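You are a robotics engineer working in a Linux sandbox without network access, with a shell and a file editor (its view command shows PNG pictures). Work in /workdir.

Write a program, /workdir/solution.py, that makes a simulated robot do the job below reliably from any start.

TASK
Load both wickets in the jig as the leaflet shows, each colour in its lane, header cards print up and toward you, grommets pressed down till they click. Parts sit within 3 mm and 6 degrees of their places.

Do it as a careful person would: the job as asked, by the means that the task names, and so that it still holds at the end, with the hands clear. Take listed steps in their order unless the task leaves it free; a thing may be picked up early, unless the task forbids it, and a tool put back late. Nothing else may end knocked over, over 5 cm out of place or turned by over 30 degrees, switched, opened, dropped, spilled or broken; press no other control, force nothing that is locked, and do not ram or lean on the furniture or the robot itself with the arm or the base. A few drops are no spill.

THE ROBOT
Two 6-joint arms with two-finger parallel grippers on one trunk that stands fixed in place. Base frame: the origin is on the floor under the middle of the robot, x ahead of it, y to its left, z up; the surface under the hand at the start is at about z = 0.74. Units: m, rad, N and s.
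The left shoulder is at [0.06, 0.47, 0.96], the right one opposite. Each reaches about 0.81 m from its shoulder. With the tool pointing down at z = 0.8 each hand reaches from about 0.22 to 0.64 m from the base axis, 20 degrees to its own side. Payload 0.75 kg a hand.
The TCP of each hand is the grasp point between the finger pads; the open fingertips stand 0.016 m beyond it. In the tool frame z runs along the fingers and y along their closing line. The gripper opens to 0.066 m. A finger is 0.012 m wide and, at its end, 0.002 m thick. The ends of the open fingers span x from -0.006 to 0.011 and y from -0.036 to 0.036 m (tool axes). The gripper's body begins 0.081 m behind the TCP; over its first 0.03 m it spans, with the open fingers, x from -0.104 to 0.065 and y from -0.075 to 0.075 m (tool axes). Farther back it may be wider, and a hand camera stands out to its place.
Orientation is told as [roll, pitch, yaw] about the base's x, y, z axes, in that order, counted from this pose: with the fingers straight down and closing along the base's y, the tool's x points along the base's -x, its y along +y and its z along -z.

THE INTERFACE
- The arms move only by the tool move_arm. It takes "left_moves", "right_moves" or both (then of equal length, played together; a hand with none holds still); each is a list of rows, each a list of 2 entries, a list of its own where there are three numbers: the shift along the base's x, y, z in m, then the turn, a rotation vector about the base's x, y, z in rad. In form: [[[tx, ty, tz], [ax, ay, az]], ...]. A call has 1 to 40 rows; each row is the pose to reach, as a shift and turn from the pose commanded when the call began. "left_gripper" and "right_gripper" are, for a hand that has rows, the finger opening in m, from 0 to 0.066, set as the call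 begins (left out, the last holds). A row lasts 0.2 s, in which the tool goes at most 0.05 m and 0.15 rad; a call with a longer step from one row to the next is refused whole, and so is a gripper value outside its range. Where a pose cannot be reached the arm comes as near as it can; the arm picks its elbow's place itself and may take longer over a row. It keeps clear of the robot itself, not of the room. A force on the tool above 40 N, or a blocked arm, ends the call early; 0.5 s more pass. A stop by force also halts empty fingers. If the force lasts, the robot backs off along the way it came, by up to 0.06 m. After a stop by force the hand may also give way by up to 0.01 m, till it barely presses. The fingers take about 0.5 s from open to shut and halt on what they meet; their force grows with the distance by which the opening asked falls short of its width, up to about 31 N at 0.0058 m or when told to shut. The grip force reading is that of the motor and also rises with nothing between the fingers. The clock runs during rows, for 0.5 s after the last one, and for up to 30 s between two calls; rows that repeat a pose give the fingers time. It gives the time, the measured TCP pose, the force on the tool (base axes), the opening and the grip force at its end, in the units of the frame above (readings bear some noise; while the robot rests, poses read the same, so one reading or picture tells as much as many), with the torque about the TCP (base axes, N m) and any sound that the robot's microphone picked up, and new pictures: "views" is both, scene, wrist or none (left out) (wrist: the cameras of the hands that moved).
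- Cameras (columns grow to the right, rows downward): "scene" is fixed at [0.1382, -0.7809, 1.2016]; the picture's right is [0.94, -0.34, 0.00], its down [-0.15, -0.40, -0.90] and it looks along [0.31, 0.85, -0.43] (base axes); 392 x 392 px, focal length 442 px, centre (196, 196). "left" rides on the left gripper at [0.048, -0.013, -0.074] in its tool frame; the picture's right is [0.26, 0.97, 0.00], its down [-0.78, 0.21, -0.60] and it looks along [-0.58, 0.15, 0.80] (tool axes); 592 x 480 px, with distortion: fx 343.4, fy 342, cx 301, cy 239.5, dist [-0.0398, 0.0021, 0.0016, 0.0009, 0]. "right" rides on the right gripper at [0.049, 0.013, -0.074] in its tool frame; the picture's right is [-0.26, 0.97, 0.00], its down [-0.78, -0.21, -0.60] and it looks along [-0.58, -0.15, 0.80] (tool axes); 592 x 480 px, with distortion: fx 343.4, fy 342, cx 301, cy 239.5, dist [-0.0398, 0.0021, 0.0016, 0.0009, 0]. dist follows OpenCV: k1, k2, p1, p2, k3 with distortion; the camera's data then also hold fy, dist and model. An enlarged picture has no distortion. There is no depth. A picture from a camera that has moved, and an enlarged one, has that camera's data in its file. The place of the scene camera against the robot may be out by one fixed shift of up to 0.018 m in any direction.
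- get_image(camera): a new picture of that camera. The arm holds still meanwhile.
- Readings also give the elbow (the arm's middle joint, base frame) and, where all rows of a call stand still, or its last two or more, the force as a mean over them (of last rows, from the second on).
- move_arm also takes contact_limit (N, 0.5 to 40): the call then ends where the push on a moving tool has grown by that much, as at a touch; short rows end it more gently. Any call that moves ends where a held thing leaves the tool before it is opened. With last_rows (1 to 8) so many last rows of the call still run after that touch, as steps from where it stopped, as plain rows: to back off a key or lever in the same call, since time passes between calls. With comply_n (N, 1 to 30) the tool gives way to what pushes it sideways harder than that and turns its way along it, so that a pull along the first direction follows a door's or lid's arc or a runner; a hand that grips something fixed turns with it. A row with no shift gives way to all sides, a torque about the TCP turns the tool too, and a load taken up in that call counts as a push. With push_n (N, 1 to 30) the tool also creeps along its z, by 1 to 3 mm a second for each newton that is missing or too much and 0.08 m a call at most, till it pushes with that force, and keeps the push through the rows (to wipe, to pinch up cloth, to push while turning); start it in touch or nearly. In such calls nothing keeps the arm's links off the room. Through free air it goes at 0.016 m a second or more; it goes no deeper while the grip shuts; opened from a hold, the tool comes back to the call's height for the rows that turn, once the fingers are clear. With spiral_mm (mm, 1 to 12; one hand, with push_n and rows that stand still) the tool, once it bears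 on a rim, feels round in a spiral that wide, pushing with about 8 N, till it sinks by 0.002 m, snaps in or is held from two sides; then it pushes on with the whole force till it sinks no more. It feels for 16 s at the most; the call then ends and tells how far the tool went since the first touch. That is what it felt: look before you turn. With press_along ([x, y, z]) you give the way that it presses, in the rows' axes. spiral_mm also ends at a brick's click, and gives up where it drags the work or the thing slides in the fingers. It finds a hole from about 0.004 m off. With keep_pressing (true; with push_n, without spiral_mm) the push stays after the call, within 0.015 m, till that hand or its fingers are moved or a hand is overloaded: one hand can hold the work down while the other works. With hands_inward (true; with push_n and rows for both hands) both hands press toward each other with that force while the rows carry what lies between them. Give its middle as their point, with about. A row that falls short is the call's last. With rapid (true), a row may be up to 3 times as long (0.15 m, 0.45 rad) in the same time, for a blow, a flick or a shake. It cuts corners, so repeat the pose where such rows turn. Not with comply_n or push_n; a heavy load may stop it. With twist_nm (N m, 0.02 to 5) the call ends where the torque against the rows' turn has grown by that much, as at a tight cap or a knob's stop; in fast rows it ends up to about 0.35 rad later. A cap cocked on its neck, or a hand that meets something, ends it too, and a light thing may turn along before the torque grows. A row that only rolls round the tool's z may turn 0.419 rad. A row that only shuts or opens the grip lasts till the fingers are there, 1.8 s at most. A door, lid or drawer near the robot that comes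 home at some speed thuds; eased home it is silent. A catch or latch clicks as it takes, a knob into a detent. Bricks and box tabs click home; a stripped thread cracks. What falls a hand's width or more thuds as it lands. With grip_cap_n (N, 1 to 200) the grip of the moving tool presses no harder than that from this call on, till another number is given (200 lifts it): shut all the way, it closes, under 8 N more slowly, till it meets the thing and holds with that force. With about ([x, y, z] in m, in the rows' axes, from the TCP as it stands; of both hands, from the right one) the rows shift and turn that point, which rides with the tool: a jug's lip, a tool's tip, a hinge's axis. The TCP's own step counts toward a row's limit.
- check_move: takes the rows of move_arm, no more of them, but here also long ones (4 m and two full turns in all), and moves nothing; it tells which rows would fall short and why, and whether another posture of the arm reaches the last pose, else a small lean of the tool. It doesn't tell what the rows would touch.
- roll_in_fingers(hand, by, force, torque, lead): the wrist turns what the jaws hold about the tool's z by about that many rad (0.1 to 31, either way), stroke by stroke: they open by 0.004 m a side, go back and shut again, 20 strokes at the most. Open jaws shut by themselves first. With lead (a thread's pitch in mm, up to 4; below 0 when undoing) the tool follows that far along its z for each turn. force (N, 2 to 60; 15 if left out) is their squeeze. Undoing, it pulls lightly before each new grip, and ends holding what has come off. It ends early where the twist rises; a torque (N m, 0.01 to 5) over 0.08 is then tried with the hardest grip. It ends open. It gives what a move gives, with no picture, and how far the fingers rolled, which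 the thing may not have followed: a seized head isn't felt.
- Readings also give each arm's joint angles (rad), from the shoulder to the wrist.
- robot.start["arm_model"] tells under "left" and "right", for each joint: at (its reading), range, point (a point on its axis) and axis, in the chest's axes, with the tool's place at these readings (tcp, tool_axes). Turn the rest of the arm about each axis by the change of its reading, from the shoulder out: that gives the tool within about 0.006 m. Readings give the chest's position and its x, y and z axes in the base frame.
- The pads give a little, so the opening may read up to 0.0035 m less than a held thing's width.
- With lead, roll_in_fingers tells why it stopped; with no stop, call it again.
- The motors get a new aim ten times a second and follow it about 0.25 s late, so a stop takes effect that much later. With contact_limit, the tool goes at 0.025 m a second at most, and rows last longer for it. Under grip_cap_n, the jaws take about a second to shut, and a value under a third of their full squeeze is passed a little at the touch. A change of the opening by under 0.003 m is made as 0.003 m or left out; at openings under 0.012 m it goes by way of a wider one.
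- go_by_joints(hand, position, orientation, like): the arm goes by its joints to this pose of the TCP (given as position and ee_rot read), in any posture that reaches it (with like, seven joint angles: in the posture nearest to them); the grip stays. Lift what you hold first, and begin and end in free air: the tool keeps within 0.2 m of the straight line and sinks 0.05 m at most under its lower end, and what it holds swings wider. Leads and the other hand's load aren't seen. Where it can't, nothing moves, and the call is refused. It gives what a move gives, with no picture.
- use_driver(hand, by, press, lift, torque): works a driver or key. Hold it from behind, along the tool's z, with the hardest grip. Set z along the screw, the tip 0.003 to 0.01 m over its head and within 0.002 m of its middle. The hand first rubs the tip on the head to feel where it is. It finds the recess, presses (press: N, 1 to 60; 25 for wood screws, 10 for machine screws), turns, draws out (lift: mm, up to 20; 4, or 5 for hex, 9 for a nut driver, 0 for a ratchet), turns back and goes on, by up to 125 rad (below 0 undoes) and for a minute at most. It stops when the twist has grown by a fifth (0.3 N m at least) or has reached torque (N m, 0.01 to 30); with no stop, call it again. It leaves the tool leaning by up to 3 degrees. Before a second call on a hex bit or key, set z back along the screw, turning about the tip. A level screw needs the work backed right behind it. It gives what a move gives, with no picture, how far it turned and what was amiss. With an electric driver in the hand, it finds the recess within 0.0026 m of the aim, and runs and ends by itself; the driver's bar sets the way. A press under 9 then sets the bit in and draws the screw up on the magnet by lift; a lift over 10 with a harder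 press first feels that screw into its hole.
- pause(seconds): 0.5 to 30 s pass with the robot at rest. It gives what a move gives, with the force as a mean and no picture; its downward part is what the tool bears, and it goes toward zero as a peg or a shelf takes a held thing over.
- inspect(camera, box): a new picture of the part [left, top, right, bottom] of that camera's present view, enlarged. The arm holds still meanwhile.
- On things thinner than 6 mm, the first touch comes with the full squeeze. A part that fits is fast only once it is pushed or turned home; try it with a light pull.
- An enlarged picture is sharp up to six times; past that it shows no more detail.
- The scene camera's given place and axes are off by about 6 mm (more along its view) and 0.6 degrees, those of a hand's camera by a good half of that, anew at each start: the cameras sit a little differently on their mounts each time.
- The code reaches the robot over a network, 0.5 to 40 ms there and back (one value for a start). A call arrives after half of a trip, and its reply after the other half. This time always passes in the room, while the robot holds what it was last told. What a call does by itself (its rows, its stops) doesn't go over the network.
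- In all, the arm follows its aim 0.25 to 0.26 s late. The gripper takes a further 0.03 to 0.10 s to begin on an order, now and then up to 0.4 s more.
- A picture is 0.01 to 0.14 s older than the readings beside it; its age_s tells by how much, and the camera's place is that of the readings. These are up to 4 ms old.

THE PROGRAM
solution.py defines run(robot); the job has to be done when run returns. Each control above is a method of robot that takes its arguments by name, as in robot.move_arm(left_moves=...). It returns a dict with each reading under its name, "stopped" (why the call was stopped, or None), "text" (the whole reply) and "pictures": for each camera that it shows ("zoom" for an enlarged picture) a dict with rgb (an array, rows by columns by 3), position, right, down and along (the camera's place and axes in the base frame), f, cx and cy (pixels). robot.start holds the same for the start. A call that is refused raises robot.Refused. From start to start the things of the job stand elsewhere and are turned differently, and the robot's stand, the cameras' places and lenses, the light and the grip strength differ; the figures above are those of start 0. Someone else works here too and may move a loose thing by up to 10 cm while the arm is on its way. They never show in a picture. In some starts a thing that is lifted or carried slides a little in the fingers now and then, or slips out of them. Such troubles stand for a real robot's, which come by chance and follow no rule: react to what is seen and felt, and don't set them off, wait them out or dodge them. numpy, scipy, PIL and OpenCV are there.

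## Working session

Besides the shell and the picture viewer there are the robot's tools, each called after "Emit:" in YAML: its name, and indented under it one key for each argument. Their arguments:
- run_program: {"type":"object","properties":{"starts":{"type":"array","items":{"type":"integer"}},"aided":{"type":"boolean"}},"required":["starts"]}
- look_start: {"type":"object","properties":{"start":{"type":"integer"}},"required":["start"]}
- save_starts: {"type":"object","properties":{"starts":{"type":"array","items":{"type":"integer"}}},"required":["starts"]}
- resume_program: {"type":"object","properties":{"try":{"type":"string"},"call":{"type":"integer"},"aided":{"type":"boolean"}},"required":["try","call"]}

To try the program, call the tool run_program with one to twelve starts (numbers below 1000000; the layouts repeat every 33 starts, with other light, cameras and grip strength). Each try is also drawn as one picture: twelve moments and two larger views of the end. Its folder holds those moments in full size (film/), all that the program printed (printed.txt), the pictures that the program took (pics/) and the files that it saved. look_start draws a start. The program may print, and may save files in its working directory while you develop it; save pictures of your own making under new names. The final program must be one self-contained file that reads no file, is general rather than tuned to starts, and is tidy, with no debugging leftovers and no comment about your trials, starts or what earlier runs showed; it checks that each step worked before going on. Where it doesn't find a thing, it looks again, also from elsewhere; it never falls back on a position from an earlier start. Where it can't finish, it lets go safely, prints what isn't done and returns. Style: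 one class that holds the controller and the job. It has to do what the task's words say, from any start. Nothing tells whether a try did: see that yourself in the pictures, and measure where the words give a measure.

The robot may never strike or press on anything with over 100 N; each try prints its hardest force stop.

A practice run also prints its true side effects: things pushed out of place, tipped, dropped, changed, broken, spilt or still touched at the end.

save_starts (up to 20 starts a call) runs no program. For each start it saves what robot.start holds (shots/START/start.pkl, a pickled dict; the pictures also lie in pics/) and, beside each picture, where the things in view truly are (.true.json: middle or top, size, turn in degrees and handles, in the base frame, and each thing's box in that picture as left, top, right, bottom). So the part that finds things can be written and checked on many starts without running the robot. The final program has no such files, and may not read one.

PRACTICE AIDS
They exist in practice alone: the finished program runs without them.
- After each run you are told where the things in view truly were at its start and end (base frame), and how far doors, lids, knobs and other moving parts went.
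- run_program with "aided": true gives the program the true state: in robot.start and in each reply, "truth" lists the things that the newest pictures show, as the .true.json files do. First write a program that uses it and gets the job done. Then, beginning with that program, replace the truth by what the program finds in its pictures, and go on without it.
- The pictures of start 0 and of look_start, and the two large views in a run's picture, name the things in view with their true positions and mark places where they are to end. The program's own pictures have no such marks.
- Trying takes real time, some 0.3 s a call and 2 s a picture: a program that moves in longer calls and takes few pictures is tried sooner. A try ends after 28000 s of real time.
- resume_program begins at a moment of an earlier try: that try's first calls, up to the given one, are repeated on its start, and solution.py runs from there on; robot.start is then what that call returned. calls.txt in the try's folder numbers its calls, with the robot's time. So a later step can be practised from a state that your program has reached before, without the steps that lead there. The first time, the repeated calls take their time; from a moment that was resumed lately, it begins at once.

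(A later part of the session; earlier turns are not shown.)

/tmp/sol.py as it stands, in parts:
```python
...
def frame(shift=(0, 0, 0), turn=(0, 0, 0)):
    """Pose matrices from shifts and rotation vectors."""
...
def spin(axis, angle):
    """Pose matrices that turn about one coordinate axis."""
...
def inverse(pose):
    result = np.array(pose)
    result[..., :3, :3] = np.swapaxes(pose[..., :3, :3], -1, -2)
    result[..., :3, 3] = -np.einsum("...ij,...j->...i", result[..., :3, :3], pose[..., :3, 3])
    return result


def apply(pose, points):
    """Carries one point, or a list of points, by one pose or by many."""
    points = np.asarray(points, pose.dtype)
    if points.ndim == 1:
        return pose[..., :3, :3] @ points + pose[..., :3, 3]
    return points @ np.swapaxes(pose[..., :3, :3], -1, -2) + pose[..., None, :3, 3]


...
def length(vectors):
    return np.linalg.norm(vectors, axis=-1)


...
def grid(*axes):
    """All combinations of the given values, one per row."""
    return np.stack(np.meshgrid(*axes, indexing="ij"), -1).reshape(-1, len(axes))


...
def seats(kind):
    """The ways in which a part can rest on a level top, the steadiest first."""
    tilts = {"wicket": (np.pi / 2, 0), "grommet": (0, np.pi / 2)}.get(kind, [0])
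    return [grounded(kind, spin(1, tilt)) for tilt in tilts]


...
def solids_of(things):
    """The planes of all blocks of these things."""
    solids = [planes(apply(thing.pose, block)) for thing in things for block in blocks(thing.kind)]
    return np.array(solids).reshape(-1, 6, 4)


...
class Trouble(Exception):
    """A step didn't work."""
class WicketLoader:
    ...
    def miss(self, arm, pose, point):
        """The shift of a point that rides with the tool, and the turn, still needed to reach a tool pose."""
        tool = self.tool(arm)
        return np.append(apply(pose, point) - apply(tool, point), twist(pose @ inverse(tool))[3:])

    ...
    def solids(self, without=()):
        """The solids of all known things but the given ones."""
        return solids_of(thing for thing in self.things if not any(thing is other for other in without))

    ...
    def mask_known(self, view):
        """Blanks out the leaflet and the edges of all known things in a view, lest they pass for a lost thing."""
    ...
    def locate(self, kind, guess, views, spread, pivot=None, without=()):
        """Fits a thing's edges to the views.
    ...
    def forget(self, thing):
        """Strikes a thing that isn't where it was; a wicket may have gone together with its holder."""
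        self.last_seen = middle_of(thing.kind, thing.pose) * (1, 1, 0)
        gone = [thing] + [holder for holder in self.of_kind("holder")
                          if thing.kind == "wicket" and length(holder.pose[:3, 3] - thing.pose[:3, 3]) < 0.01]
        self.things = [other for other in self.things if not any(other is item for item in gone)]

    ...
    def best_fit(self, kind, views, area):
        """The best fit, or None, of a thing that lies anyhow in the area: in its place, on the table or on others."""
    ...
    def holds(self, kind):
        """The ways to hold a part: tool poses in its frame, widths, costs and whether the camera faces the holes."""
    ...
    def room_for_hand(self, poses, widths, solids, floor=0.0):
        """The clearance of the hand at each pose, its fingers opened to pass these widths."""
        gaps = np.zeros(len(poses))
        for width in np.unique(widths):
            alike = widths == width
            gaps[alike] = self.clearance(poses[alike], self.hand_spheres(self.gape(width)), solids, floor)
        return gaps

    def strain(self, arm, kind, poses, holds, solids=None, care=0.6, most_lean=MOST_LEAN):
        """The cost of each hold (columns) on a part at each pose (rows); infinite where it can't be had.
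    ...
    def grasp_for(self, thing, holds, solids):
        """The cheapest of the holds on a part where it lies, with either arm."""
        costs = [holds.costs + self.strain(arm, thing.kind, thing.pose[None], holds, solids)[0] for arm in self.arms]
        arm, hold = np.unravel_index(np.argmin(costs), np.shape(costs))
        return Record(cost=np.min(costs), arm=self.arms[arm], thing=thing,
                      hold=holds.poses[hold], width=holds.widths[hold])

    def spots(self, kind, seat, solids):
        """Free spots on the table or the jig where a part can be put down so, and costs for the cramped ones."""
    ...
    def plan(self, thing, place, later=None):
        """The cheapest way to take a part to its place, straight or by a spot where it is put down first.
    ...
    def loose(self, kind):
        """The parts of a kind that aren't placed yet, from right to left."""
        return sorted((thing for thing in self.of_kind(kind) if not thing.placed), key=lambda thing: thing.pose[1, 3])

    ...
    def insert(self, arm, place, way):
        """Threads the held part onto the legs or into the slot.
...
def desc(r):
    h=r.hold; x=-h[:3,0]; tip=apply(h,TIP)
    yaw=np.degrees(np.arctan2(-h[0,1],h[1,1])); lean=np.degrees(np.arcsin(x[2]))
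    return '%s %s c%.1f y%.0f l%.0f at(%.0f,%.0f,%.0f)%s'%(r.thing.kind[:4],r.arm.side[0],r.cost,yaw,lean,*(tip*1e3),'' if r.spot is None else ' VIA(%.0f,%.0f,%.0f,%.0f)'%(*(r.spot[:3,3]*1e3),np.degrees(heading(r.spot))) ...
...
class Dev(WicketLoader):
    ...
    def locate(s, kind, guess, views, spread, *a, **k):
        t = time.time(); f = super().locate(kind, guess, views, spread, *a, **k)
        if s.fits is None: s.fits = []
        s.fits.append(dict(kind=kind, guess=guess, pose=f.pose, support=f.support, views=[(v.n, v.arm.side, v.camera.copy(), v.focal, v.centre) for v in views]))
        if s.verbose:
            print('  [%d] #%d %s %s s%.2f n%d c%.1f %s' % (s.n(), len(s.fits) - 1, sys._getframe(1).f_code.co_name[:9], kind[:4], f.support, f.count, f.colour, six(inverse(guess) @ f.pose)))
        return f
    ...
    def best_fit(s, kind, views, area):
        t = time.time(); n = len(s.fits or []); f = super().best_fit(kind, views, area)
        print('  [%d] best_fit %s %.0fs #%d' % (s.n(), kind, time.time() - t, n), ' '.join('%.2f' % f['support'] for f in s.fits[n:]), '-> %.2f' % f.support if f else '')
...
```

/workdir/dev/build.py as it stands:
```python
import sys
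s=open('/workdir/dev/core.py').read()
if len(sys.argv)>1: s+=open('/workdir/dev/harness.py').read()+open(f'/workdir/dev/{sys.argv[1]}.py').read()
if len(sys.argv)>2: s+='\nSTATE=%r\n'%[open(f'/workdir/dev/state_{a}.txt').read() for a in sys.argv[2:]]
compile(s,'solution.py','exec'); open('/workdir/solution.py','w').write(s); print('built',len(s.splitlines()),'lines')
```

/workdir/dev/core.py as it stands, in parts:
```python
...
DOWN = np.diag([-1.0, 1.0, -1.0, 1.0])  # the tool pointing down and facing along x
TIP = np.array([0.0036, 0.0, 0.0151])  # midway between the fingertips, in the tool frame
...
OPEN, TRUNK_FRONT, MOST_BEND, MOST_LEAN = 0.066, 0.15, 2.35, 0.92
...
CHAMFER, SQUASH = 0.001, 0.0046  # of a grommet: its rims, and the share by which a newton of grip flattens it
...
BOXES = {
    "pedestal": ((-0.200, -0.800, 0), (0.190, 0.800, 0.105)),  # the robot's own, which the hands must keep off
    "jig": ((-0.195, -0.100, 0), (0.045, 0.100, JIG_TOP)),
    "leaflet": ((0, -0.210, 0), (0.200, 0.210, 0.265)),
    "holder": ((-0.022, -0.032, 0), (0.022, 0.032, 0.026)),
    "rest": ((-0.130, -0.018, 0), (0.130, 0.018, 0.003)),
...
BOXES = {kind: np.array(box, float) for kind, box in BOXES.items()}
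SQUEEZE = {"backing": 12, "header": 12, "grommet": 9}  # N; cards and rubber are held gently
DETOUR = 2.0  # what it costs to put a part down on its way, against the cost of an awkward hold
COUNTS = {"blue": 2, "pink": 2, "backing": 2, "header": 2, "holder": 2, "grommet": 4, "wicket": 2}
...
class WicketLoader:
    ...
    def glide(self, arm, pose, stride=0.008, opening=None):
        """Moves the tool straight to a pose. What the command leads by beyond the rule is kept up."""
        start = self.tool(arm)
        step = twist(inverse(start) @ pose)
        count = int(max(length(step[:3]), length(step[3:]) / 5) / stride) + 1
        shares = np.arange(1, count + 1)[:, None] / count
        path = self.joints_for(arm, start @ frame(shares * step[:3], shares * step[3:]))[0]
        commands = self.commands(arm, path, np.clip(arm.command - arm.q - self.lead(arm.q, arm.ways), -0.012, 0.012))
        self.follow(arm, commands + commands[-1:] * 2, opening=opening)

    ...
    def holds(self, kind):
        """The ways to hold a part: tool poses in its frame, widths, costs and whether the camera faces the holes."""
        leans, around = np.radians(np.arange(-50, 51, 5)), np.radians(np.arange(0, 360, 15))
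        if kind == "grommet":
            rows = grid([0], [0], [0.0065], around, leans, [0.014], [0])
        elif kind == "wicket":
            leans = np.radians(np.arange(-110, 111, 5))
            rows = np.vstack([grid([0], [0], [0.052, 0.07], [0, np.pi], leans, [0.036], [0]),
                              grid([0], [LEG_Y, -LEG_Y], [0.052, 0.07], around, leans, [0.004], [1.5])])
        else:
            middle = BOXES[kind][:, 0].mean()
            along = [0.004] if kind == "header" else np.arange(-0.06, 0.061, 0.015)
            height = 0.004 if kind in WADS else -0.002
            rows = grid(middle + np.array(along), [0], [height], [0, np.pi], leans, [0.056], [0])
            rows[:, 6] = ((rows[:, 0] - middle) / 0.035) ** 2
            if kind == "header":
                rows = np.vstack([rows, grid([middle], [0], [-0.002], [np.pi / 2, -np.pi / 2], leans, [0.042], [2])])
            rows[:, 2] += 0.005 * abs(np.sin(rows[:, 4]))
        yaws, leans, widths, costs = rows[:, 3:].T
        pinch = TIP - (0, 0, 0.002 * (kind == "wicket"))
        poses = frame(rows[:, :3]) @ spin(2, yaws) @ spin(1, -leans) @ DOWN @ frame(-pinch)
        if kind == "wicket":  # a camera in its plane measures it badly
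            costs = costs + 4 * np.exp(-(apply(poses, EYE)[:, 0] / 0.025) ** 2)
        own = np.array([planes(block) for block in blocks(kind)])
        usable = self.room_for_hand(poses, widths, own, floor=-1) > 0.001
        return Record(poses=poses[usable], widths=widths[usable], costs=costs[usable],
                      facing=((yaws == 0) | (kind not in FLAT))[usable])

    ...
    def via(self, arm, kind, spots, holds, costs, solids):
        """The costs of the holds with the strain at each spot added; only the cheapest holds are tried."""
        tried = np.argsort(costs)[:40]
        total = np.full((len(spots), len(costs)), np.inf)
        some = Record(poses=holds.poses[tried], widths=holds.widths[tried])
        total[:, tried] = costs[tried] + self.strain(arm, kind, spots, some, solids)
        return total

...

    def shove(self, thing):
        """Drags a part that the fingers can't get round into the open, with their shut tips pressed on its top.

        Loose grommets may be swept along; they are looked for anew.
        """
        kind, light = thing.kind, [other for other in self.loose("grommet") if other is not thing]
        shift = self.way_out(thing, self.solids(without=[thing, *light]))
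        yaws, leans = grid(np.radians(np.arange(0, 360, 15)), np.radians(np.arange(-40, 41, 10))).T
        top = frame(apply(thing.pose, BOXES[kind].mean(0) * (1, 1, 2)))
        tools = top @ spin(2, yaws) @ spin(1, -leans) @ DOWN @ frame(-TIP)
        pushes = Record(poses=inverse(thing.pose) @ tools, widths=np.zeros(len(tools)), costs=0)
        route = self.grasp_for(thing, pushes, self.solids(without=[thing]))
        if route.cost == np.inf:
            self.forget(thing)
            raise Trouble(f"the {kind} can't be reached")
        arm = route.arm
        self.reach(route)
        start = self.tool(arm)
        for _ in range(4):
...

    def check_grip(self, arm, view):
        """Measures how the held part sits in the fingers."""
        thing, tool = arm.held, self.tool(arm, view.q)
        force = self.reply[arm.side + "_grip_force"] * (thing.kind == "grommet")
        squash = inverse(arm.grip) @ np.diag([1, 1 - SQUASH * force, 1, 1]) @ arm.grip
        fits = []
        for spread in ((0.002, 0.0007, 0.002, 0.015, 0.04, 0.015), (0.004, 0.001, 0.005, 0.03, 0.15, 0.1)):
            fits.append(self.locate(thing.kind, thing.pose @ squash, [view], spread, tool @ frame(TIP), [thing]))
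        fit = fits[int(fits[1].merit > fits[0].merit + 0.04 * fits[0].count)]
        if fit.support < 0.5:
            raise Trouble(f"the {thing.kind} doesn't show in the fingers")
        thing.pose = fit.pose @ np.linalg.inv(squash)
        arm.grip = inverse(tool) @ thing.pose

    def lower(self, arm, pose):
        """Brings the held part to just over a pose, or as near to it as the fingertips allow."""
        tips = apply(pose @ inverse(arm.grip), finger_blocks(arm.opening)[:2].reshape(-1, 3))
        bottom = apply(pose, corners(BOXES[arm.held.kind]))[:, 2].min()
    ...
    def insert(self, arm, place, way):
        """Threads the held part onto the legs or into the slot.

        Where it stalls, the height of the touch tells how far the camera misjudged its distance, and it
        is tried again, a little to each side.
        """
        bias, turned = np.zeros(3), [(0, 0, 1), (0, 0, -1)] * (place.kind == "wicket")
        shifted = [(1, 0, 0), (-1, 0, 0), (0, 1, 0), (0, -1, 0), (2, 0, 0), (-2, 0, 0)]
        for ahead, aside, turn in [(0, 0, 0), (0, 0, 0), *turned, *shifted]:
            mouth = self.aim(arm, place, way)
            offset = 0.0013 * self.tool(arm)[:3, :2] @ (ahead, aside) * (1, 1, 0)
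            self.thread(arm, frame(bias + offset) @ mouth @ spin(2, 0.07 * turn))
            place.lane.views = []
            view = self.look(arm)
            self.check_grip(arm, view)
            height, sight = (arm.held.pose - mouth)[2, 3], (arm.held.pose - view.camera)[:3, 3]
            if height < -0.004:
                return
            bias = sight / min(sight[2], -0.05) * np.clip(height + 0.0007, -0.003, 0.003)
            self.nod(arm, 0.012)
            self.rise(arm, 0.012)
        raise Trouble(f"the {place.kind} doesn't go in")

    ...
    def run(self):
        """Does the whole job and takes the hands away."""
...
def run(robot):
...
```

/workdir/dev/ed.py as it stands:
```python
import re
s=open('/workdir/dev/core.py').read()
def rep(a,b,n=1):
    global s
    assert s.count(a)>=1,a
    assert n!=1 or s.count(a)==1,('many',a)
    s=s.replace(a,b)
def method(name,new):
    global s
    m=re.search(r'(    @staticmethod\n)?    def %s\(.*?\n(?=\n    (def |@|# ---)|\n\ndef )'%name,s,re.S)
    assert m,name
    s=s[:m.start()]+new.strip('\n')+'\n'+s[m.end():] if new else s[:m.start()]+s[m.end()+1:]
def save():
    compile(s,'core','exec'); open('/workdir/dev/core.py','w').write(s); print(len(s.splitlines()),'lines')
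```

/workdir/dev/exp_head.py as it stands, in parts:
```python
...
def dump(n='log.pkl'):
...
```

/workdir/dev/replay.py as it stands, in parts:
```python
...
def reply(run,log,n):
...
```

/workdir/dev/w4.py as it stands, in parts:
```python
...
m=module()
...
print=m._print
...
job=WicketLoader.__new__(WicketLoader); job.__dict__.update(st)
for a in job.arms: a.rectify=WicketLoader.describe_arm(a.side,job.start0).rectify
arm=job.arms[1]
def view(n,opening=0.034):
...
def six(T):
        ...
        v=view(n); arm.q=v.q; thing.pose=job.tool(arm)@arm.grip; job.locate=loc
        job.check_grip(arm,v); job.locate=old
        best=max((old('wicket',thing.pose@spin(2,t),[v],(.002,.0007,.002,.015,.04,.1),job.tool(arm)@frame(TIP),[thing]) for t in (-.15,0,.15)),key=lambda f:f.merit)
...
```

View /workdir/dev/t.png

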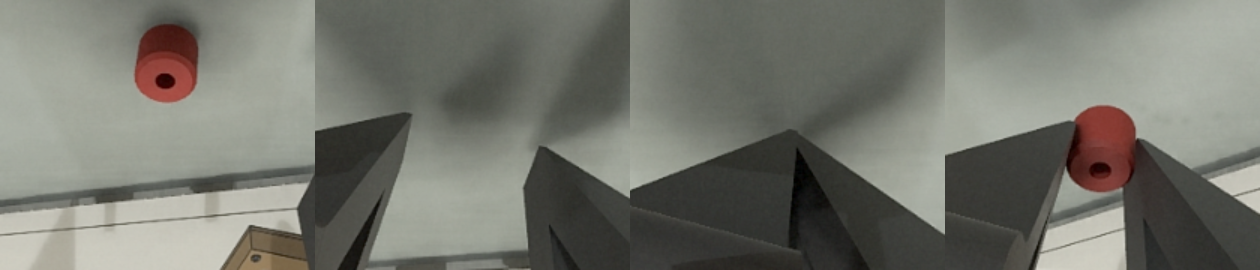

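```bash
cd /workdir && cat > dev/w5.py <<'EOF'
from w4 import *
thing=job.loose('wicket')[0]; job.forget(thing)
V=[view(n,0.066) for n in (304,306,309)]
for v in V: job.mask_known(v)
f=job.best_fit('wicket',V,np.array([[0.04,-0.09],[0.12,-0.01]]))
print(f.support,six(f.pose),apply(f.pose,[(0,0,0),(0,0,.082)]).round(3),[(t.kind,t.pose[:3,3].round(3)) for t in job.things if t.kind in('leaflet','wicket')])
thing=job.add('wicket',f.pose,True); pickle.dump(f.pose,open('/workdir/dev/w5.pkl','wb'))
H=job.holds('wicket'); S=job.solids(without=[thing])
for a in job.arms:
    c0=job.strain(a,'wicket',thing.pose[None],H)[0]; c1=job.strain(a,'wicket',thing.pose[None],H,S)[0]
    print(a.side,len(c0),np.isfinite(c0).sum(),np.isfinite(c1).sum(),c1.min())
    ok=np.isfinite(c0); T=thing.pose@H.poses[ok]
    if ok.any():
      for t in job.things:
        if t is not thing:
            g=job.room_for_hand(T,H.widths[ok],solids_of([t]),floor=-1)
            if g.min()<0: print('  ',t.kind,(g<-.003).sum(),g.max().round(4))
      print('  floor',(job.room_for_hand(T,H.widths[ok],S[:0])<-.003).sum())
EOF
cd dev && python w5.py
```

```text
0.8551136363636364 (49.1 -78.6 26.8|-21.3 105.6 28.9) [[ 0.049 -0.079  0.027]
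 [ 0.116 -0.037  0.004]] [('leaflet', array([ 0.163, -0.084,  0.001])), ('wicket', array([-0.   ,  0.052,  0.005]))]
left 3660 12 0 inf
   jig 12 -0.0072
   wicket 12 -0.004
  floor 0
right 3660 0 0 inf
```

```bash
cd /workdir && python - <<'EOF'
import sys; sys.path.insert(0,'/workdir/dev')
from ed import *
rep('''            leans = np.radians(np.arange(-110, 111, 5))
''','''            leans = np.radians(np.r_[-150:-110:10, -110:111:5, 120:151:10])
''')
method('check_grip','''
    def check_grip(self, arm, view):
        """Measures how the held part sits in the fingers; where it has slid, the fit is repeated from there."""
        thing, tool = arm.held, self.tool(arm, view.q)
        force = self.reply[arm.side + "_grip_force"] * (thing.kind == "grommet")
        for _ in range(3):
            squash = inverse(arm.grip) @ np.diag([1, 1 - SQUASH * force, 1, 1]) @ arm.grip
            near, far = (self.locate(thing.kind, thing.pose @ squash, [view], spread, tool @ frame(TIP), [thing])
                         for spread in GRIP_DOUBTS)
            fit = far if far.merit > near.merit + 0.04 * near.count else near
            if fit.support < 0.5:
                raise Trouble(f"the {thing.kind} doesn't show in the fingers")
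            thing.pose = fit.pose @ np.linalg.inv(squash)
            arm.grip = inverse(tool) @ thing.pose
            if fit is near:
                return
''')
rep('''DETOUR = 2.0''','''# How far a held part may have moved along and about the tool's axes: as a rule, and when it slides.
GRIP_DOUBTS = ((0.002, 0.0007, 0.002, 0.015, 0.04, 0.015), (0.004, 0.001, 0.005, 0.03, 0.15, 0.1))
DETOUR = 2.0''')
rep('''    def shove(self, thing):
        """Drags a part that the fingers can't get round into the open, with their shut tips pressed on its top.
''','''    @staticmethod
    def purchase(thing, way):
        """Where the shut fingertips come down to move a part that way, and how far they go before it follows."""
        if thing.kind != "wicket":
            return apply(thing.pose, BOXES[thing.kind].mean(0) * (1, 1, 2)), 0.0
        along = way @ thing.pose[:3, 2]  # the wire is pushed by its bar or by the inside of a leg
        height, slack = (-0.011, 0.007) if along > 0.7 else (0.015, 0.007) if along < -0.7 else (0.035, 0.013)
        return apply(thing.pose, (0, 0, height)), slack

    def shove(self, thing):
        """Drags a part that the fingers can't get round into the open, with their shut tips pressed down.
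''')
rep('''        yaws, leans = grid(np.radians(np.arange(0, 360, 15)), np.radians(np.arange(-40, 41, 10))).T
        top = frame(apply(thing.pose, BOXES[kind].mean(0) * (1, 1, 2)))
        tools = top @ spin(2, yaws) @ spin(1, -leans) @ DOWN @ frame(-TIP)
''','''        way = shift / (length(shift) + 1e-9)
        spot, slack = self.purchase(thing, way)
        yaws, leans = grid(np.radians(np.arange(0, 360, 15)), np.radians(np.arange(-40, 41, 10))).T
        tools = frame(spot) @ spin(2, yaws) @ spin(1, -leans) @ DOWN @ frame(-TIP)
''')
rep('''        start = self.tool(arm)
        for _ in range(4):
            way = self.miss(arm, frame(shift) @ start, TIP)[:3] * (1, 1, 0) @ arm.base[:3, :3]
            if length(way) > 0.005:
                rows = [[(share * way).tolist(), [0, 0, 0]] for share in np.clip(np.linspace(-0.3, 1, 20), 0, 1)]
''','''        start = frame(slack * way) @ self.tool(arm)
        for _ in range(4):
            rest = self.miss(arm, frame(shift) @ start, TIP)[:3] * (1, 1, 0) @ arm.base[:3, :3]
            if length(rest) > 0.005:
                rows = [[(share * rest).tolist(), [0, 0, 0]] for share in np.clip(np.linspace(-0.3, 1, 20), 0, 1)]
''')
save()
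EOF
cat >> dev/w5.py <<'EOF'
import time; t=time.time(); r=job.plan(thing,job.places[1]); print(m.desc(r),time.time()-t)
EOF
cd dev && python w5.py && python w4.py | grep grip | cut -c1-100; cat w3.py | head -40
```

```text
1832 lines
0.8551136363636364 (49.1 -78.6 26.8|-21.3 105.6 28.9) [[ 0.049 -0.079  0.027]
 [ 0.116 -0.037  0.004]] [('leaflet', array([ 0.163, -0.084,  0.001])), ('wicket', array([-0.   ,  0.052,  0.005]))]
left 4212 17 0 inf
   jig 17 -0.0062
   wicket 17 -0.004
  floor 0
right 4212 63 49 1.2181683734949411
   jig 10 0.0262
   grommet 1 0.0828
   wicket 0 0.0916
  floor 4
wick l cinf y-0 l-30 at(-1,0,54) 0.5638687610626221
202 grip (2.7 0.0 3.1|0.0 -1.8 2.5) best s0.88 m90 (2.7 -0.0 3.1|0.0 -1.7 2.5) pose (6.1 -229.4 40.1
206 grip (2.7 -0.0 3.1|-0.0 -1.8 2.5) best s0.86 m86 (2.7 -0.0 3.1|-0.0 -1.8 2.5) pose (14.4 -53.3 3
232 grip (5.6 0.1 -0.8|0.0 -1.5 7.3) best s0.88 m92 (3.5 0.1 1.1|0.0 -1.2 12.0) pose (2.2 -51.4 22.3
237 grip (4.3 0.1 1.1|-0.0 -1.9 11.4) best s0.91 m102 (2.9 0.1 2.9|-0.1 -2.0 14.7) pose (13.0 -53.7 
258 grip (4.3 -0.2 3.2|-0.7 -3.4 16.9) best s0.86 m88 (4.3 -0.2 3.2|-0.7 -3.4 17.0) pose (0.4 -52.2 
263 grip (4.8 -0.2 4.6|-0.7 -3.8 17.0) best s0.85 m87 (4.7 -0.2 4.8|-0.8 -3.9 17.2) pose (11.7 -56.3
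282 grip (4.5 0.2 3.3|-0.3 -3.6 18.2) best s0.90 m99 (4.3 0.3 3.6|-0.3 -3.7 18.7) pose (-0.1 -52.2 2
from wick import *
want=[a.split(':') for a in sys.argv[1:]]; ims=[];lab=[]
for r,n in want:
  for job,c,views in cases('*start'+r):
    if c['n']==int(n) and c['who'][0]=='check_grip':
        v=views[0]; im=np.ascontiguousarray(np.clip(v.image*(.6+.4*v.free[...,None]),0,255).astype('u1'))
        p=m.project(v,m.apply(m.inverse(v.camera)@c['pose'],m.corners(m.BOXES['wicket']))); ce=(p.min(0)+p.max(0))/2; z=1.6
        M=np.array([[z,0,250-z*ce[0]],[0,z,250-z*ce[1]]]); im=cv2.warpAffine(im,M,(500,500),flags=cv2.INTER_CUBIC); w=m.Record(camera=v.camera,focal=v.focal*z,centre=v.centre*z+M[:,2])
        ims.append(m.draw(w,'wicket',c['pose'],im=im)); lab.append(f'{r}:{n} {err(c,c["pose"]).round()}'); break
mont(ims,3,fn='/workdir/dev/t.png',labels=lab)
```

```bash
cd /workdir && python - <<'EOF'
import sys; sys.path.insert(0,'/workdir/dev')
from ed import *
method('check_grip','''
    def check_grip(self, arm, view):
        """Measures how the held part sits in the fingers; where it has slid, the fit is repeated from there."""
        thing, tool = arm.held, self.tool(arm, view.q)
        force = self.reply[arm.side + "_grip_force"] * (thing.kind == "grommet")
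        for _ in range(3):
            squash = inverse(arm.grip) @ np.diag([1, 1 - SQUASH * force, 1, 1]) @ arm.grip
            slips = [(STEADY, tool @ frame(TIP)), (SLID, tool @ frame(TIP))]
            if thing.kind == "wicket":
                slips.append((TWISTED, thing.pose @ frame((0, 0, apply(inverse(arm.grip), TIP)[2]))))
            fits = [self.locate(thing.kind, thing.pose @ squash, [view], *slip, [thing]) for slip in slips]
            fit = max(fits, key=lambda fit: fit.merit + 0.04 * fit.count * (fit is fits[0]))
            if fit.support < 0.5:
                raise Trouble(f"the {thing.kind} doesn't show in the fingers")
            thing.pose = fit.pose @ np.linalg.inv(squash)
            arm.grip = inverse(tool) @ thing.pose
            if fit is fits[0]:
                return
''')
rep('''# How far a held part may have moved along and about the tool's axes: as a rule, and when it slides.
GRIP_DOUBTS = ((0.002, 0.0007, 0.002, 0.015, 0.04, 0.015), (0.004, 0.001, 0.005, 0.03, 0.15, 0.1))
''','''# How far a held part may have moved along and about the tool's axes, or a twisted wicket along and about its own.
STEADY, SLID = (0.002, 0.0007, 0.002, 0.015, 0.04, 0.015), (0.004, 0.001, 0.005, 0.03, 0.15, 0.1)
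TWISTED = (0.0007, 0.0004, 0.0007, 0.008, 0.015, 0.15)
''')
save()
EOF
cd dev && for i in 1 2 3; do sed "s/^arm=job.arms\[1\]/arm=job.arms[1]; job.random=np.random.default_rng($i)/" w4.py > w4b.py; python w4b.py | grep grip | cut -d'b' -f1 | tr '\n' ' '; echo; done; cat wick.py
```

```text
1835 lines
202 grip (2.7 -0.0 3.1|0.0 -1.7 2.5)  206 grip (2.7 -0.0 3.1|0.0 -1.8 2.5)  232 grip (3.5 0.1 1.1|-0.0 -1.2 11.8)  237 grip (2.9 0.1 2.9|-0.1 -2.0 14.7)  258 grip (4.3 -0.2 3.2|-0.7 -3.4 16.9)  263 grip (5.4 -0.2 3.4|-0.8 -4.3 16.8)  282 grip (4.3 0.3 3.6|-0.3 -3.7 18.7)  
202 grip (2.7 -0.0 3.1|0.0 -1.8 2.5)  206 grip (2.7 -0.0 3.1|0.0 -1.7 2.5)  232 grip (3.4 0.1 1.2|0.0 -1.3 11.9)  237 grip (2.9 0.1 2.9|-0.1 -2.0 14.7)  258 grip (4.3 -0.2 3.2|-0.7 -3.4 16.9)  263 grip (5.4 -0.2 3.5|-0.8 -4.3 16.8)  282 grip (4.3 0.3 3.6|-0.3 -3.7 18.7)  
202 grip (2.7 0.0 3.0|0.0 -1.7 2.5)  206 grip (2.7 -0.0 3.1|-0.0 -1.7 2.5)  232 grip (5.6 0.1 -0.8|0.0 -1.5 7.2)  237 grip (2.9 0.1 2.9|-0.1 -2.0 14.7)  258 grip (4.3 -0.2 3.2|-0.7 -3.4 16.9)  263 grip (5.4 -0.2 3.5|-0.8 -4.3 16.8)  282 grip (4.3 0.3 3.6|-0.3 -3.7 18.7)  
import sys,glob; sys.path.insert(0,'/workdir/dev')
from replay import *
import os
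m=module(src=os.environ.get('SRC'))
def cases(pat='*'):
    for fn in sorted(glob.glob(f'/workdir/dev/wick_{pat}.pkl')):
        C=pickle.load(open(fn,'rb')); run=C[0]['run']; D=loadlog(run); job=m.WicketLoader(m.Record(start=reply(run,D['log'],0)))
        for c in C:
            job.things=[m.Record(kind=k,pose=p) for k,p in c['things']]; views=[]
            for v in c['views']:
                arm=job.arms[v['side']=='right']; arm.mount=v['mount']; arm.table_colour=v['colour']
                im=cv2.remap(picture(run,v['n'],v['side']).astype('f4'),*arm.rectify,cv2.INTER_CUBIC,borderMode=cv2.BORDER_REPLICATE)
                w=m.Record(arm=arm,opening=v['opening'],image=cv2.GaussianBlur(im,(0,0),.7),focal=arm.focal,centre=arm.centre,camera=v["camera"],masked=False); job.mask_fingers(w); views.append(w)
            yield job,c,views
def err(c,pose):
    return np.append((m.middle_of('wicket',pose)-c['truth'][0])*1e3,(np.degrees(m.heading(pose))-c['truth'][1]+90)%180-90)
if __name__=='__main__':
  for fn in sorted(glob.glob('/workdir/dev/wick_*.pkl')):
    C=pickle.load(open(fn,'rb')); last=None; s=C[0]['run'][4:]
    for c in C:
        w=[x for x in c['who'] if x in('check_holders','reach','pick','aim','insert','seat')]; w=w[0] if w else c['who'][0]
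        if w=='insert' or (w=='aim' and last in('insert',)): last=w; continue
        last=w; s+=' | %s %.0f %.0f %.0f y%.0f'%(w[:3],*err(c,c['pose']))
    print(s)
```

```bash
cd /workdir && python - <<'EOF'
import sys; sys.path.insert(0,'/workdir/dev')
from ed import *
rep('''        tried = np.argsort(costs)[:40]
''','''        upright = -(spots[0] @ holds.poses)[:, 2, 2] > np.cos(MOST_LEAN)
        tried = np.argsort(np.where(upright, costs, np.inf))[:40]
''')
rep('if height < -0.004:','if height < -0.0045:')
save()
EOF
cd dev && cat >> w5.py <<'EOF'
# how often can a wicket that lies anywhere be planned for?
rng=np.random.default_rng(1); sp,_=job.spots('wicket',seats('wicket')[0],S); out=[]
for p in sp[:25]:
    thing.pose=p; r=job.plan(thing,job.places[1]); out.append('%.0f%s'%(r.cost,'' if r.spot is None else 'v'))
print(out)
for k in range(12):
    thing.pose=frame((rng.uniform(.06,.11),rng.uniform(-.2,.2),0),(0,0,rng.uniform(-3,3)))@seats('wicket')[0]; r=job.plan(thing,job.places[1]); print('%.0f%s'%(r.cost,'' if r.spot is None else 'v'),'%.0f'%job.grasp_for(thing,H,S).cost,end='; ')
EOF
python w5.py | tail -3
```

```text
1836 lines
wick r c12.7 y-0 l50 at(2,0,53) VIA(-157,-28,28,-38) 0.8210239410400391
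['16', '7', '9', '6', '8', '9v', '9v', '7', '10v', '7', '6', '6', '9v', '7', '9v', '10', '11v', '9', '7', '7', '8', '6', '6', '9v', '6']
16v 5; 15v 5; 14v 3; 11v 3; 11v 2; 11v 2; 13v 4; inf inf; 13v 4; 9 1; 10v 1; 14v 4; 
```

```bash
cd /workdir && cat > dev/e11.py <<'EOF'
VERBOSE = ('wicket',)
class Enough(BaseException): pass
def experiment(job):
    job.verbose = False; old = job.recover; job.patience = 25
    r = np.random.default_rng(int(1e4 * abs(job.robot.start['left_position'][0])))
    job.drops = {0: [r.uniform(.3, 1)], 1: [r.uniform(.3, 1)]}
    def recover():
        if sum('SHOVE' in x or x.startswith('Trouble') for x in LINES) > 14: raise Enough
        if job.places[1].thing: print('Done wickets'); raise Enough
        old()
    job.recover = recover
    with suppress(Enough): job.run()
    job.robot.get_image(camera='scene')
EOF
python dev/build.py e11
```

```text
built 1995 lines
```

Emit:
run_program:
  starts: [34,38,45,51,56,62]
  aided: true

```text
start 34: the program ran to its end; ended at 588 s after 334 calls; force stops 0; side effects: none; picture: runs/047_start34/film.png
truly, at the start (base frame, m): wire wicket middle [0.534, 0.247, 0.786], turned -72.0 degrees; backing card middle [0.369, 0.451, 0.756], turned -94.0 degrees; blue bag wad middle [0.372, 0.236, 0.747], turned -87.0 degrees; blue bag wad middle [0.337, 0.36, 0.747], turned -86.0 degrees; header card middle [0.52, 0.44, 0.756], turned -94.0 degrees; wire wicket middle [0.553, -0.054, 0.786], turned -70.0 degrees; backing card middle [0.318, -0.258, 0.756], turned -117.0 degrees; pink bag wad middle [0.309, -0.047, 0.747], turned -91.0 degrees; pink bag wad middle [0.298, -0.13, 0.747], turned -90.0 degrees; header card middle [0.454, -0.328, 0.756], turned -117.0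 degrees; rubber grommet middle [0.599, 0.387, 0.746], turned -29.0 degrees; rubber grommet middle [0.347, 0.516, 0.746], turned -39.0 degrees; rubber grommet middle [0.556, 0.014, 0.746], turned -151.0 degrees; rubber grommet middle [0.496, -0.045, 0.746], turned -155.0 degrees; wire holder middle [0.534, 0.247, 0.753], turned -72.0 degrees; card rest middle [0.36, -0.28, 0.747], turned -117.0 degrees
truly, at the end (base frame, m): wire wicket middle [0.48, 0.152, 0.786], turned -91.0 degrees; backing card middle [0.369, 0.451, 0.756], turned -94.0 degrees; blue bag wad middle [0.372, 0.236, 0.747], turned -87.0 degrees; blue bag wad middle [0.337, 0.36, 0.747], turned -86.0 degrees; header card middle [0.52, 0.44, 0.756], turned -94.0 degrees; wire wicket middle [0.48, 0.048, 0.786], turned -90.0 degrees; backing card middle [0.318, -0.258, 0.756], turned -117.0 degrees; pink bag wad middle [0.309, -0.047, 0.747], turned -91.0 degrees; pink bag wad middle [0.298, -0.13, 0.747], turned -90.0 degrees; header card middle [0.454, -0.328, 0.756], turned -117.0 degrees; rubber grommet middle [0.496, -0.045, 0.746], turned -155.0 degrees; wire holder middle [0.552, -0.054, 0.753], turned -70.0 degrees; wire holder middle [0.532, 0.249, 0.753], turned -72.0 degrees; leaflet middle [0.721, 0.064, 0.873], turned -92.0 degrees; card rest middle [0.36, -0.28, 0.747], turned -117.0 degrees; card rest middle [0.416, 0.448, 0.747], turned -94.0 degrees
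real 361 s ['Trouble: dropped', 'Trouble: dropped', "Trouble: the wicket isn't where it was", 'Done wickets']

start 38: the program ran to its end; ended at 1083 s after 489 calls; force stops 0; side effects: none; picture: runs/047_start38/film.png
truly, at the start (base frame, m): wire wicket middle [0.522, 0.161, 0.786], turned -113.0 degrees; backing card middle [0.35, 0.383, 0.756], turned -107.0 degrees; blue bag wad middle [0.326, 0.154, 0.747], turned -94.0 degrees; blue bag wad middle [0.31, 0.252, 0.747], turned -89.0 degrees; header card middle [0.495, 0.338, 0.756], turned -107.0 degrees; wire wicket middle [0.485, -0.228, 0.786], turned -96.0 degrees; backing card middle [0.407, -0.375, 0.756], turned -106.0 degrees; pink bag wad middle [0.336, -0.175, 0.747], turned -84.0 degrees; pink bag wad middle [0.334, -0.257, 0.747], turned -89.0 degrees; header card middle [0.554, -0.416, 0.756], turned -106.0 degrees; rubber grommet middle [0.564, 0.04, 0.746], turned 28.0 degrees; rubber grommet middle [0.619, 0.231, 0.746], turned 24.0 degrees; rubber grommet middle [0.541, -0.283, 0.746], turned 37.0 degrees; rubber grommet middle [0.542, -0.193, 0.746], turned 146.0 degrees; card rest middle [0.452, -0.388, 0.747], turned -106.0 degrees; wire holder middle [0.485, -0.228, 0.753], turned -96.0 degrees
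truly, at the end (base frame, m): wire wicket middle [0.498, 0.159, 0.755], turned 162.0 degrees; backing card middle [0.35, 0.383, 0.756], turned -107.0 degrees; blue bag wad middle [0.326, 0.154, 0.747], turned -94.0 degrees; blue bag wad middle [0.31, 0.252, 0.747], turned -89.0 degrees; header card middle [0.495, 0.338, 0.756], turned -107.0 degrees; wire wicket middle [0.48, 0.052, 0.786], turned -91.0 degrees; backing card middle [0.407, -0.375, 0.756], turned -106.0 degrees; pink bag wad middle [0.336, -0.175, 0.747], turned -84.0 degrees; pink bag wad middle [0.334, -0.257, 0.747], turned -89.0 degrees; header card middle [0.554, -0.416, 0.756], turned -106.0 degrees; rubber grommet middle [0.55, 0.24, 0.746], turned 16.0 degrees; rubber grommet middle [0.619, 0.231, 0.746], turned 24.0 degrees; wire holder middle [0.52, 0.162, 0.753], turned -113.0 degrees; leaflet middle [0.736, -0.088, 0.873], turned -92.0 degrees; card rest middle [0.395, 0.369, 0.747], turned -107.0 degrees; card rest middle [0.452, -0.388, 0.747], turned -106.0 degrees
real 714 s ['Trouble: dropped', "Trouble: the wicket isn't where it was", 'Trouble: no wicket was found', 'Trouble: no wicket was found', 'Trouble: no wicket was found', 'Trouble: no wicket was found', 'Trouble: no wicket was found', 'Trouble: no wicket was found']

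start 45: the program ran to its end; ended at 1179 s after 551 calls; force stops 0; side effects: none; picture: runs/047_start45/film.png
truly, at the start (base frame, m): wire wicket middle [0.568, 0.196, 0.786], turned -123.0 degrees; backing card middle [0.463, 0.36, 0.756], turned -86.0 degrees; blue bag wad middle [0.378, 0.155, 0.747], turned -106.0 degrees; blue bag wad middle [0.422, 0.255, 0.747], turned -89.0 degrees; header card middle [0.615, 0.372, 0.756], turned -86.0 degrees; wire wicket middle [0.614, -0.189, 0.786], turned -92.0 degrees; backing card middle [0.398, -0.345, 0.756], turned -90.0 degrees; pink bag wad middle [0.402, -0.151, 0.747], turned -106.0 degrees; pink bag wad middle [0.418, -0.264, 0.747], turned -92.0 degrees; header card middle [0.55, -0.345, 0.756], turned -90.0 degrees; rubber grommet middle [0.46, 0.434, 0.746], turned 30.0 degrees; rubber grommet middle [0.628, 0.307, 0.746], turned -69.0 degrees; card rest middle [0.445, -0.345, 0.747], turned -90.0 degrees; wire holder middle [0.614, -0.189, 0.753], turned -92.0 degrees; wire holder middle [0.568, 0.196, 0.753], turned -123.0 degrees; leaflet middle [0.78, -0.076, 0.873], turned -95.0 degrees
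truly, at the end (base frame, m): wire wicket middle [0.568, 0.098, 0.755], turned -168.0 degrees; backing card middle [0.463, 0.36, 0.756], turned -86.0 degrees; blue bag wad middle [0.378, 0.155, 0.747], turned -106.0 degrees; blue bag wad middle [0.422, 0.255, 0.747], turned -89.0 degrees; header card middle [0.615, 0.372, 0.756], turned -86.0 degrees; wire wicket middle [0.53, 0.052, 0.786], turned -90.0 degrees; backing card middle [0.398, -0.345, 0.756], turned -90.0 degrees; pink bag wad middle [0.402, -0.151, 0.747], turned -106.0 degrees; pink bag wad middle [0.418, -0.264, 0.747], turned -92.0 degrees; header card middle [0.55, -0.345, 0.756], turned -90.0 degrees; rubber grommet middle [0.628, 0.307, 0.746], turned -69.0 degrees; wire holder middle [0.567, 0.197, 0.753], turned -123.0 degrees; leaflet middle [0.78, -0.076, 0.873], turned -95.0 degrees; wire holder middle [0.614, -0.189, 0.753], turned -92.0 degrees; card rest middle [0.51, 0.364, 0.747], turned -86.0 degrees; card rest middle [0.445, -0.345, 0.747], turned -90.0 degrees
real 793 s ['Trouble: dropped', 'Trouble: no wicket was found', 'Trouble: no wicket was found', 'Trouble: no wicket was found', 'Trouble: no wicket was found', 'Trouble: no wicket was found', 'Trouble: no wicket was found', 'Trouble: no wicket was found']

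start 51: the program ran to its end; ended at 501 s after 281 calls; force stops 0; side effects: none; picture: runs/047_start51/film.png
truly, at the start (base frame, m): wire wicket middle [0.589, 0.222, 0.786], turned -108.0 degrees; backing card middle [0.365, 0.446, 0.756], turned -91.0 degrees; blue bag wad middle [0.296, 0.274, 0.747], turned -92.0 degrees; blue bag wad middle [0.44, 0.351, 0.747], turned 89.0 degrees; header card middle [0.517, 0.445, 0.756], turned -91.0 degrees; wire wicket middle [0.552, -0.109, 0.786], turned -104.0 degrees; backing card middle [0.472, -0.27, 0.756], turned -85.0 degrees; pink bag wad middle [0.372, -0.063, 0.747], turned 101.0 degrees; pink bag wad middle [0.337, -0.169, 0.747], turned -87.0 degrees; header card middle [0.623, -0.257, 0.756], turned -85.0 degrees; rubber grommet middle [0.379, 0.506, 0.746], turned -157.0 degrees; rubber grommet middle [0.498, -0.197, 0.746], turned -26.0 degrees; card rest middle [0.518, -0.266, 0.747], turned -85.0 degrees; wire holder middle [0.552, -0.109, 0.753], turned -104.0 degrees; wire holder middle [0.589, 0.222, 0.753], turned -108.0 degrees; card rest middle [0.412, 0.446, 0.747], turned -91.0 degrees
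truly, at the end (base frame, m): wire wicket middle [0.48, 0.152, 0.786], turned -90.0 degrees; backing card middle [0.365, 0.446, 0.756], turned -91.0 degrees; blue bag wad middle [0.296, 0.274, 0.747], turned -92.0 degrees; blue bag wad middle [0.44, 0.351, 0.747], turned 89.0 degrees; header card middle [0.517, 0.445, 0.756], turned -91.0 degrees; wire wicket middle [0.48, 0.048, 0.786], turned 90.0 degrees; backing card middle [0.472, -0.27, 0.756], turned -85.0 degrees; pink bag wad middle [0.372, -0.063, 0.747], turned 101.0 degrees; pink bag wad middle [0.337, -0.169, 0.747], turned -87.0 degrees; header card middle [0.623, -0.257, 0.756], turned -85.0 degrees; wire holder middle [0.588, 0.223, 0.753], turned -108.0 degrees; wire holder middle [0.552, -0.111, 0.753], turned -104.0 degrees; leaflet middle [0.752, 0.024, 0.873], turned -92.0 degrees; card rest middle [0.518, -0.266, 0.747], turned -85.0 degrees; card rest middle [0.412, 0.446, 0.747], turned -91.0 degrees
real 305 s ['Trouble: dropped', 'Trouble: dropped', 'Done wickets']

start 56: the program ran to its end; ended at 519 s after 314 calls; force stops 0; side effects: none; picture: runs/047_start56/film.png
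truly, at the start (base frame, m): wire wicket middle [0.523, 0.208, 0.786], turned -76.0 degrees; backing card middle [0.398, 0.395, 0.756], turned -90.0 degrees; blue bag wad middle [0.355, 0.192, 0.747], turned -99.0 degrees; blue bag wad middle [0.369, 0.309, 0.747], turned -88.0 degrees; header card middle [0.55, 0.395, 0.756], turned -90.0 degrees; wire wicket middle [0.562, -0.152, 0.786], turned -75.0 degrees; backing card middle [0.374, -0.294, 0.756], turned -86.0 degrees; pink bag wad middle [0.385, -0.086, 0.747], turned -93.0 degrees; pink bag wad middle [0.389, -0.195, 0.747], turned -77.0 degrees; header card middle [0.526, -0.283, 0.756], turned -86.0 degrees; rubber grommet middle [0.587, 0.311, 0.746], turned -2.0 degrees; rubber grommet middle [0.537, 0.472, 0.746], turned 162.0 degrees; rubber grommet middle [0.587, -0.086, 0.746], turned -97.0 degrees; rubber grommet middle [0.597, -0.226, 0.746], turned -4.0 degrees; card rest middle [0.421, -0.291, 0.747], turned -86.0 degrees; wire holder middle [0.562, -0.152, 0.753], turned -75.0 degrees
truly, at the end (base frame, m): wire wicket middle [0.53, 0.102, 0.786], turned -90.0 degrees; backing card middle [0.398, 0.395, 0.756], turned -90.0 degrees; blue bag wad middle [0.355, 0.192, 0.747], turned -99.0 degrees; blue bag wad middle [0.369, 0.309, 0.747], turned -88.0 degrees; header card middle [0.55, 0.395, 0.756], turned -90.0 degrees; wire wicket middle [0.53, -0.002, 0.786], turned -90.0 degrees; backing card middle [0.374, -0.294, 0.756], turned -86.0 degrees; pink bag wad middle [0.385, -0.086, 0.747], turned -93.0 degrees; pink bag wad middle [0.389, -0.195, 0.747], turned -77.0 degrees; header card middle [0.526, -0.283, 0.756], turned -86.0 degrees; rubber grommet middle [0.587, 0.311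, 0.746], turned -2.0 degrees; rubber grommet middle [0.537, 0.472, 0.746], turned 162.0 degrees; rubber grommet middle [0.597, -0.226, 0.746], turned -4.0 degrees; wire holder middle [0.561, -0.152, 0.753], turned -75.0 degrees; wire holder middle [0.521, 0.21, 0.753], turned -76.0 degrees; leaflet middle [0.739, -0.037, 0.873], turned -96.0 degrees
real 317 s ['Trouble: dropped', 'Trouble: dropped', 'Done wickets']

start 62: the program ran to its end; ended at 565 s after 334 calls; force stops 0; side effects: none; picture: runs/047_start62/film.png
truly, at the start (base frame, m): wire wicket middle [0.595, 0.194, 0.786], turned -70.0 degrees; backing card middle [0.347, 0.447, 0.756], turned -86.0 degrees; blue bag wad middle [0.339, 0.246, 0.747], turned -101.0 degrees; blue bag wad middle [0.328, 0.348, 0.747], turned -87.0 degrees; header card middle [0.499, 0.456, 0.756], turned -86.0 degrees; wire wicket middle [0.512, -0.049, 0.786], turned -98.0 degrees; backing card middle [0.311, -0.272, 0.756], turned -93.0 degrees; pink bag wad middle [0.376, -0.056, 0.747], turned -95.0 degrees; pink bag wad middle [0.316, -0.156, 0.747], turned -82.0 degrees; header card middle [0.463, -0.279, 0.756], turned -93.0 degrees; rubber grommet middle [0.561, 0.086, 0.746], turned 39.0 degrees; rubber grommet middle [0.519, -0.256, 0.746], turned -164.0 degrees; wire holder middle [0.512, -0.049, 0.753], turned -98.0 degrees; card rest middle [0.358, -0.274, 0.747], turned -93.0 degrees; wire holder middle [0.595, 0.194, 0.753], turned -70.0 degrees; leaflet middle [0.745, 0.197, 0.873], turned -89.0 degrees
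truly, at the end (base frame, m): wire wicket middle [0.48, 0.152, 0.786], turned -91.0 degrees; backing card middle [0.347, 0.447, 0.756], turned -86.0 degrees; blue bag wad middle [0.339, 0.246, 0.747], turned -101.0 degrees; blue bag wad middle [0.328, 0.348, 0.747], turned -87.0 degrees; header card middle [0.499, 0.456, 0.756], turned -86.0 degrees; wire wicket middle [0.48, 0.048, 0.786], turned 90.0 degrees; backing card middle [0.311, -0.272, 0.756], turned -93.0 degrees; pink bag wad middle [0.376, -0.056, 0.747], turned -95.0 degrees; pink bag wad middle [0.316, -0.156, 0.747], turned -82.0 degrees; header card middle [0.463, -0.279, 0.756], turned -93.0 degrees; wire holder middle [0.512, -0.05, 0.753], turned -98.0 degrees; wire holder middle [0.595, 0.194, 0.753], turned -70.0 degrees; leaflet middle [0.745, 0.197, 0.873], turned -89.0 degrees; card rest middle [0.358, -0.274, 0.747], turned -93.0 degrees; card rest middle [0.394, 0.45, 0.747], turned -86.0 degrees
real 327 s ['Trouble: dropped', 'Trouble: the left arm stays off its aim', 'Trouble: dropped', 'Done wickets']
```

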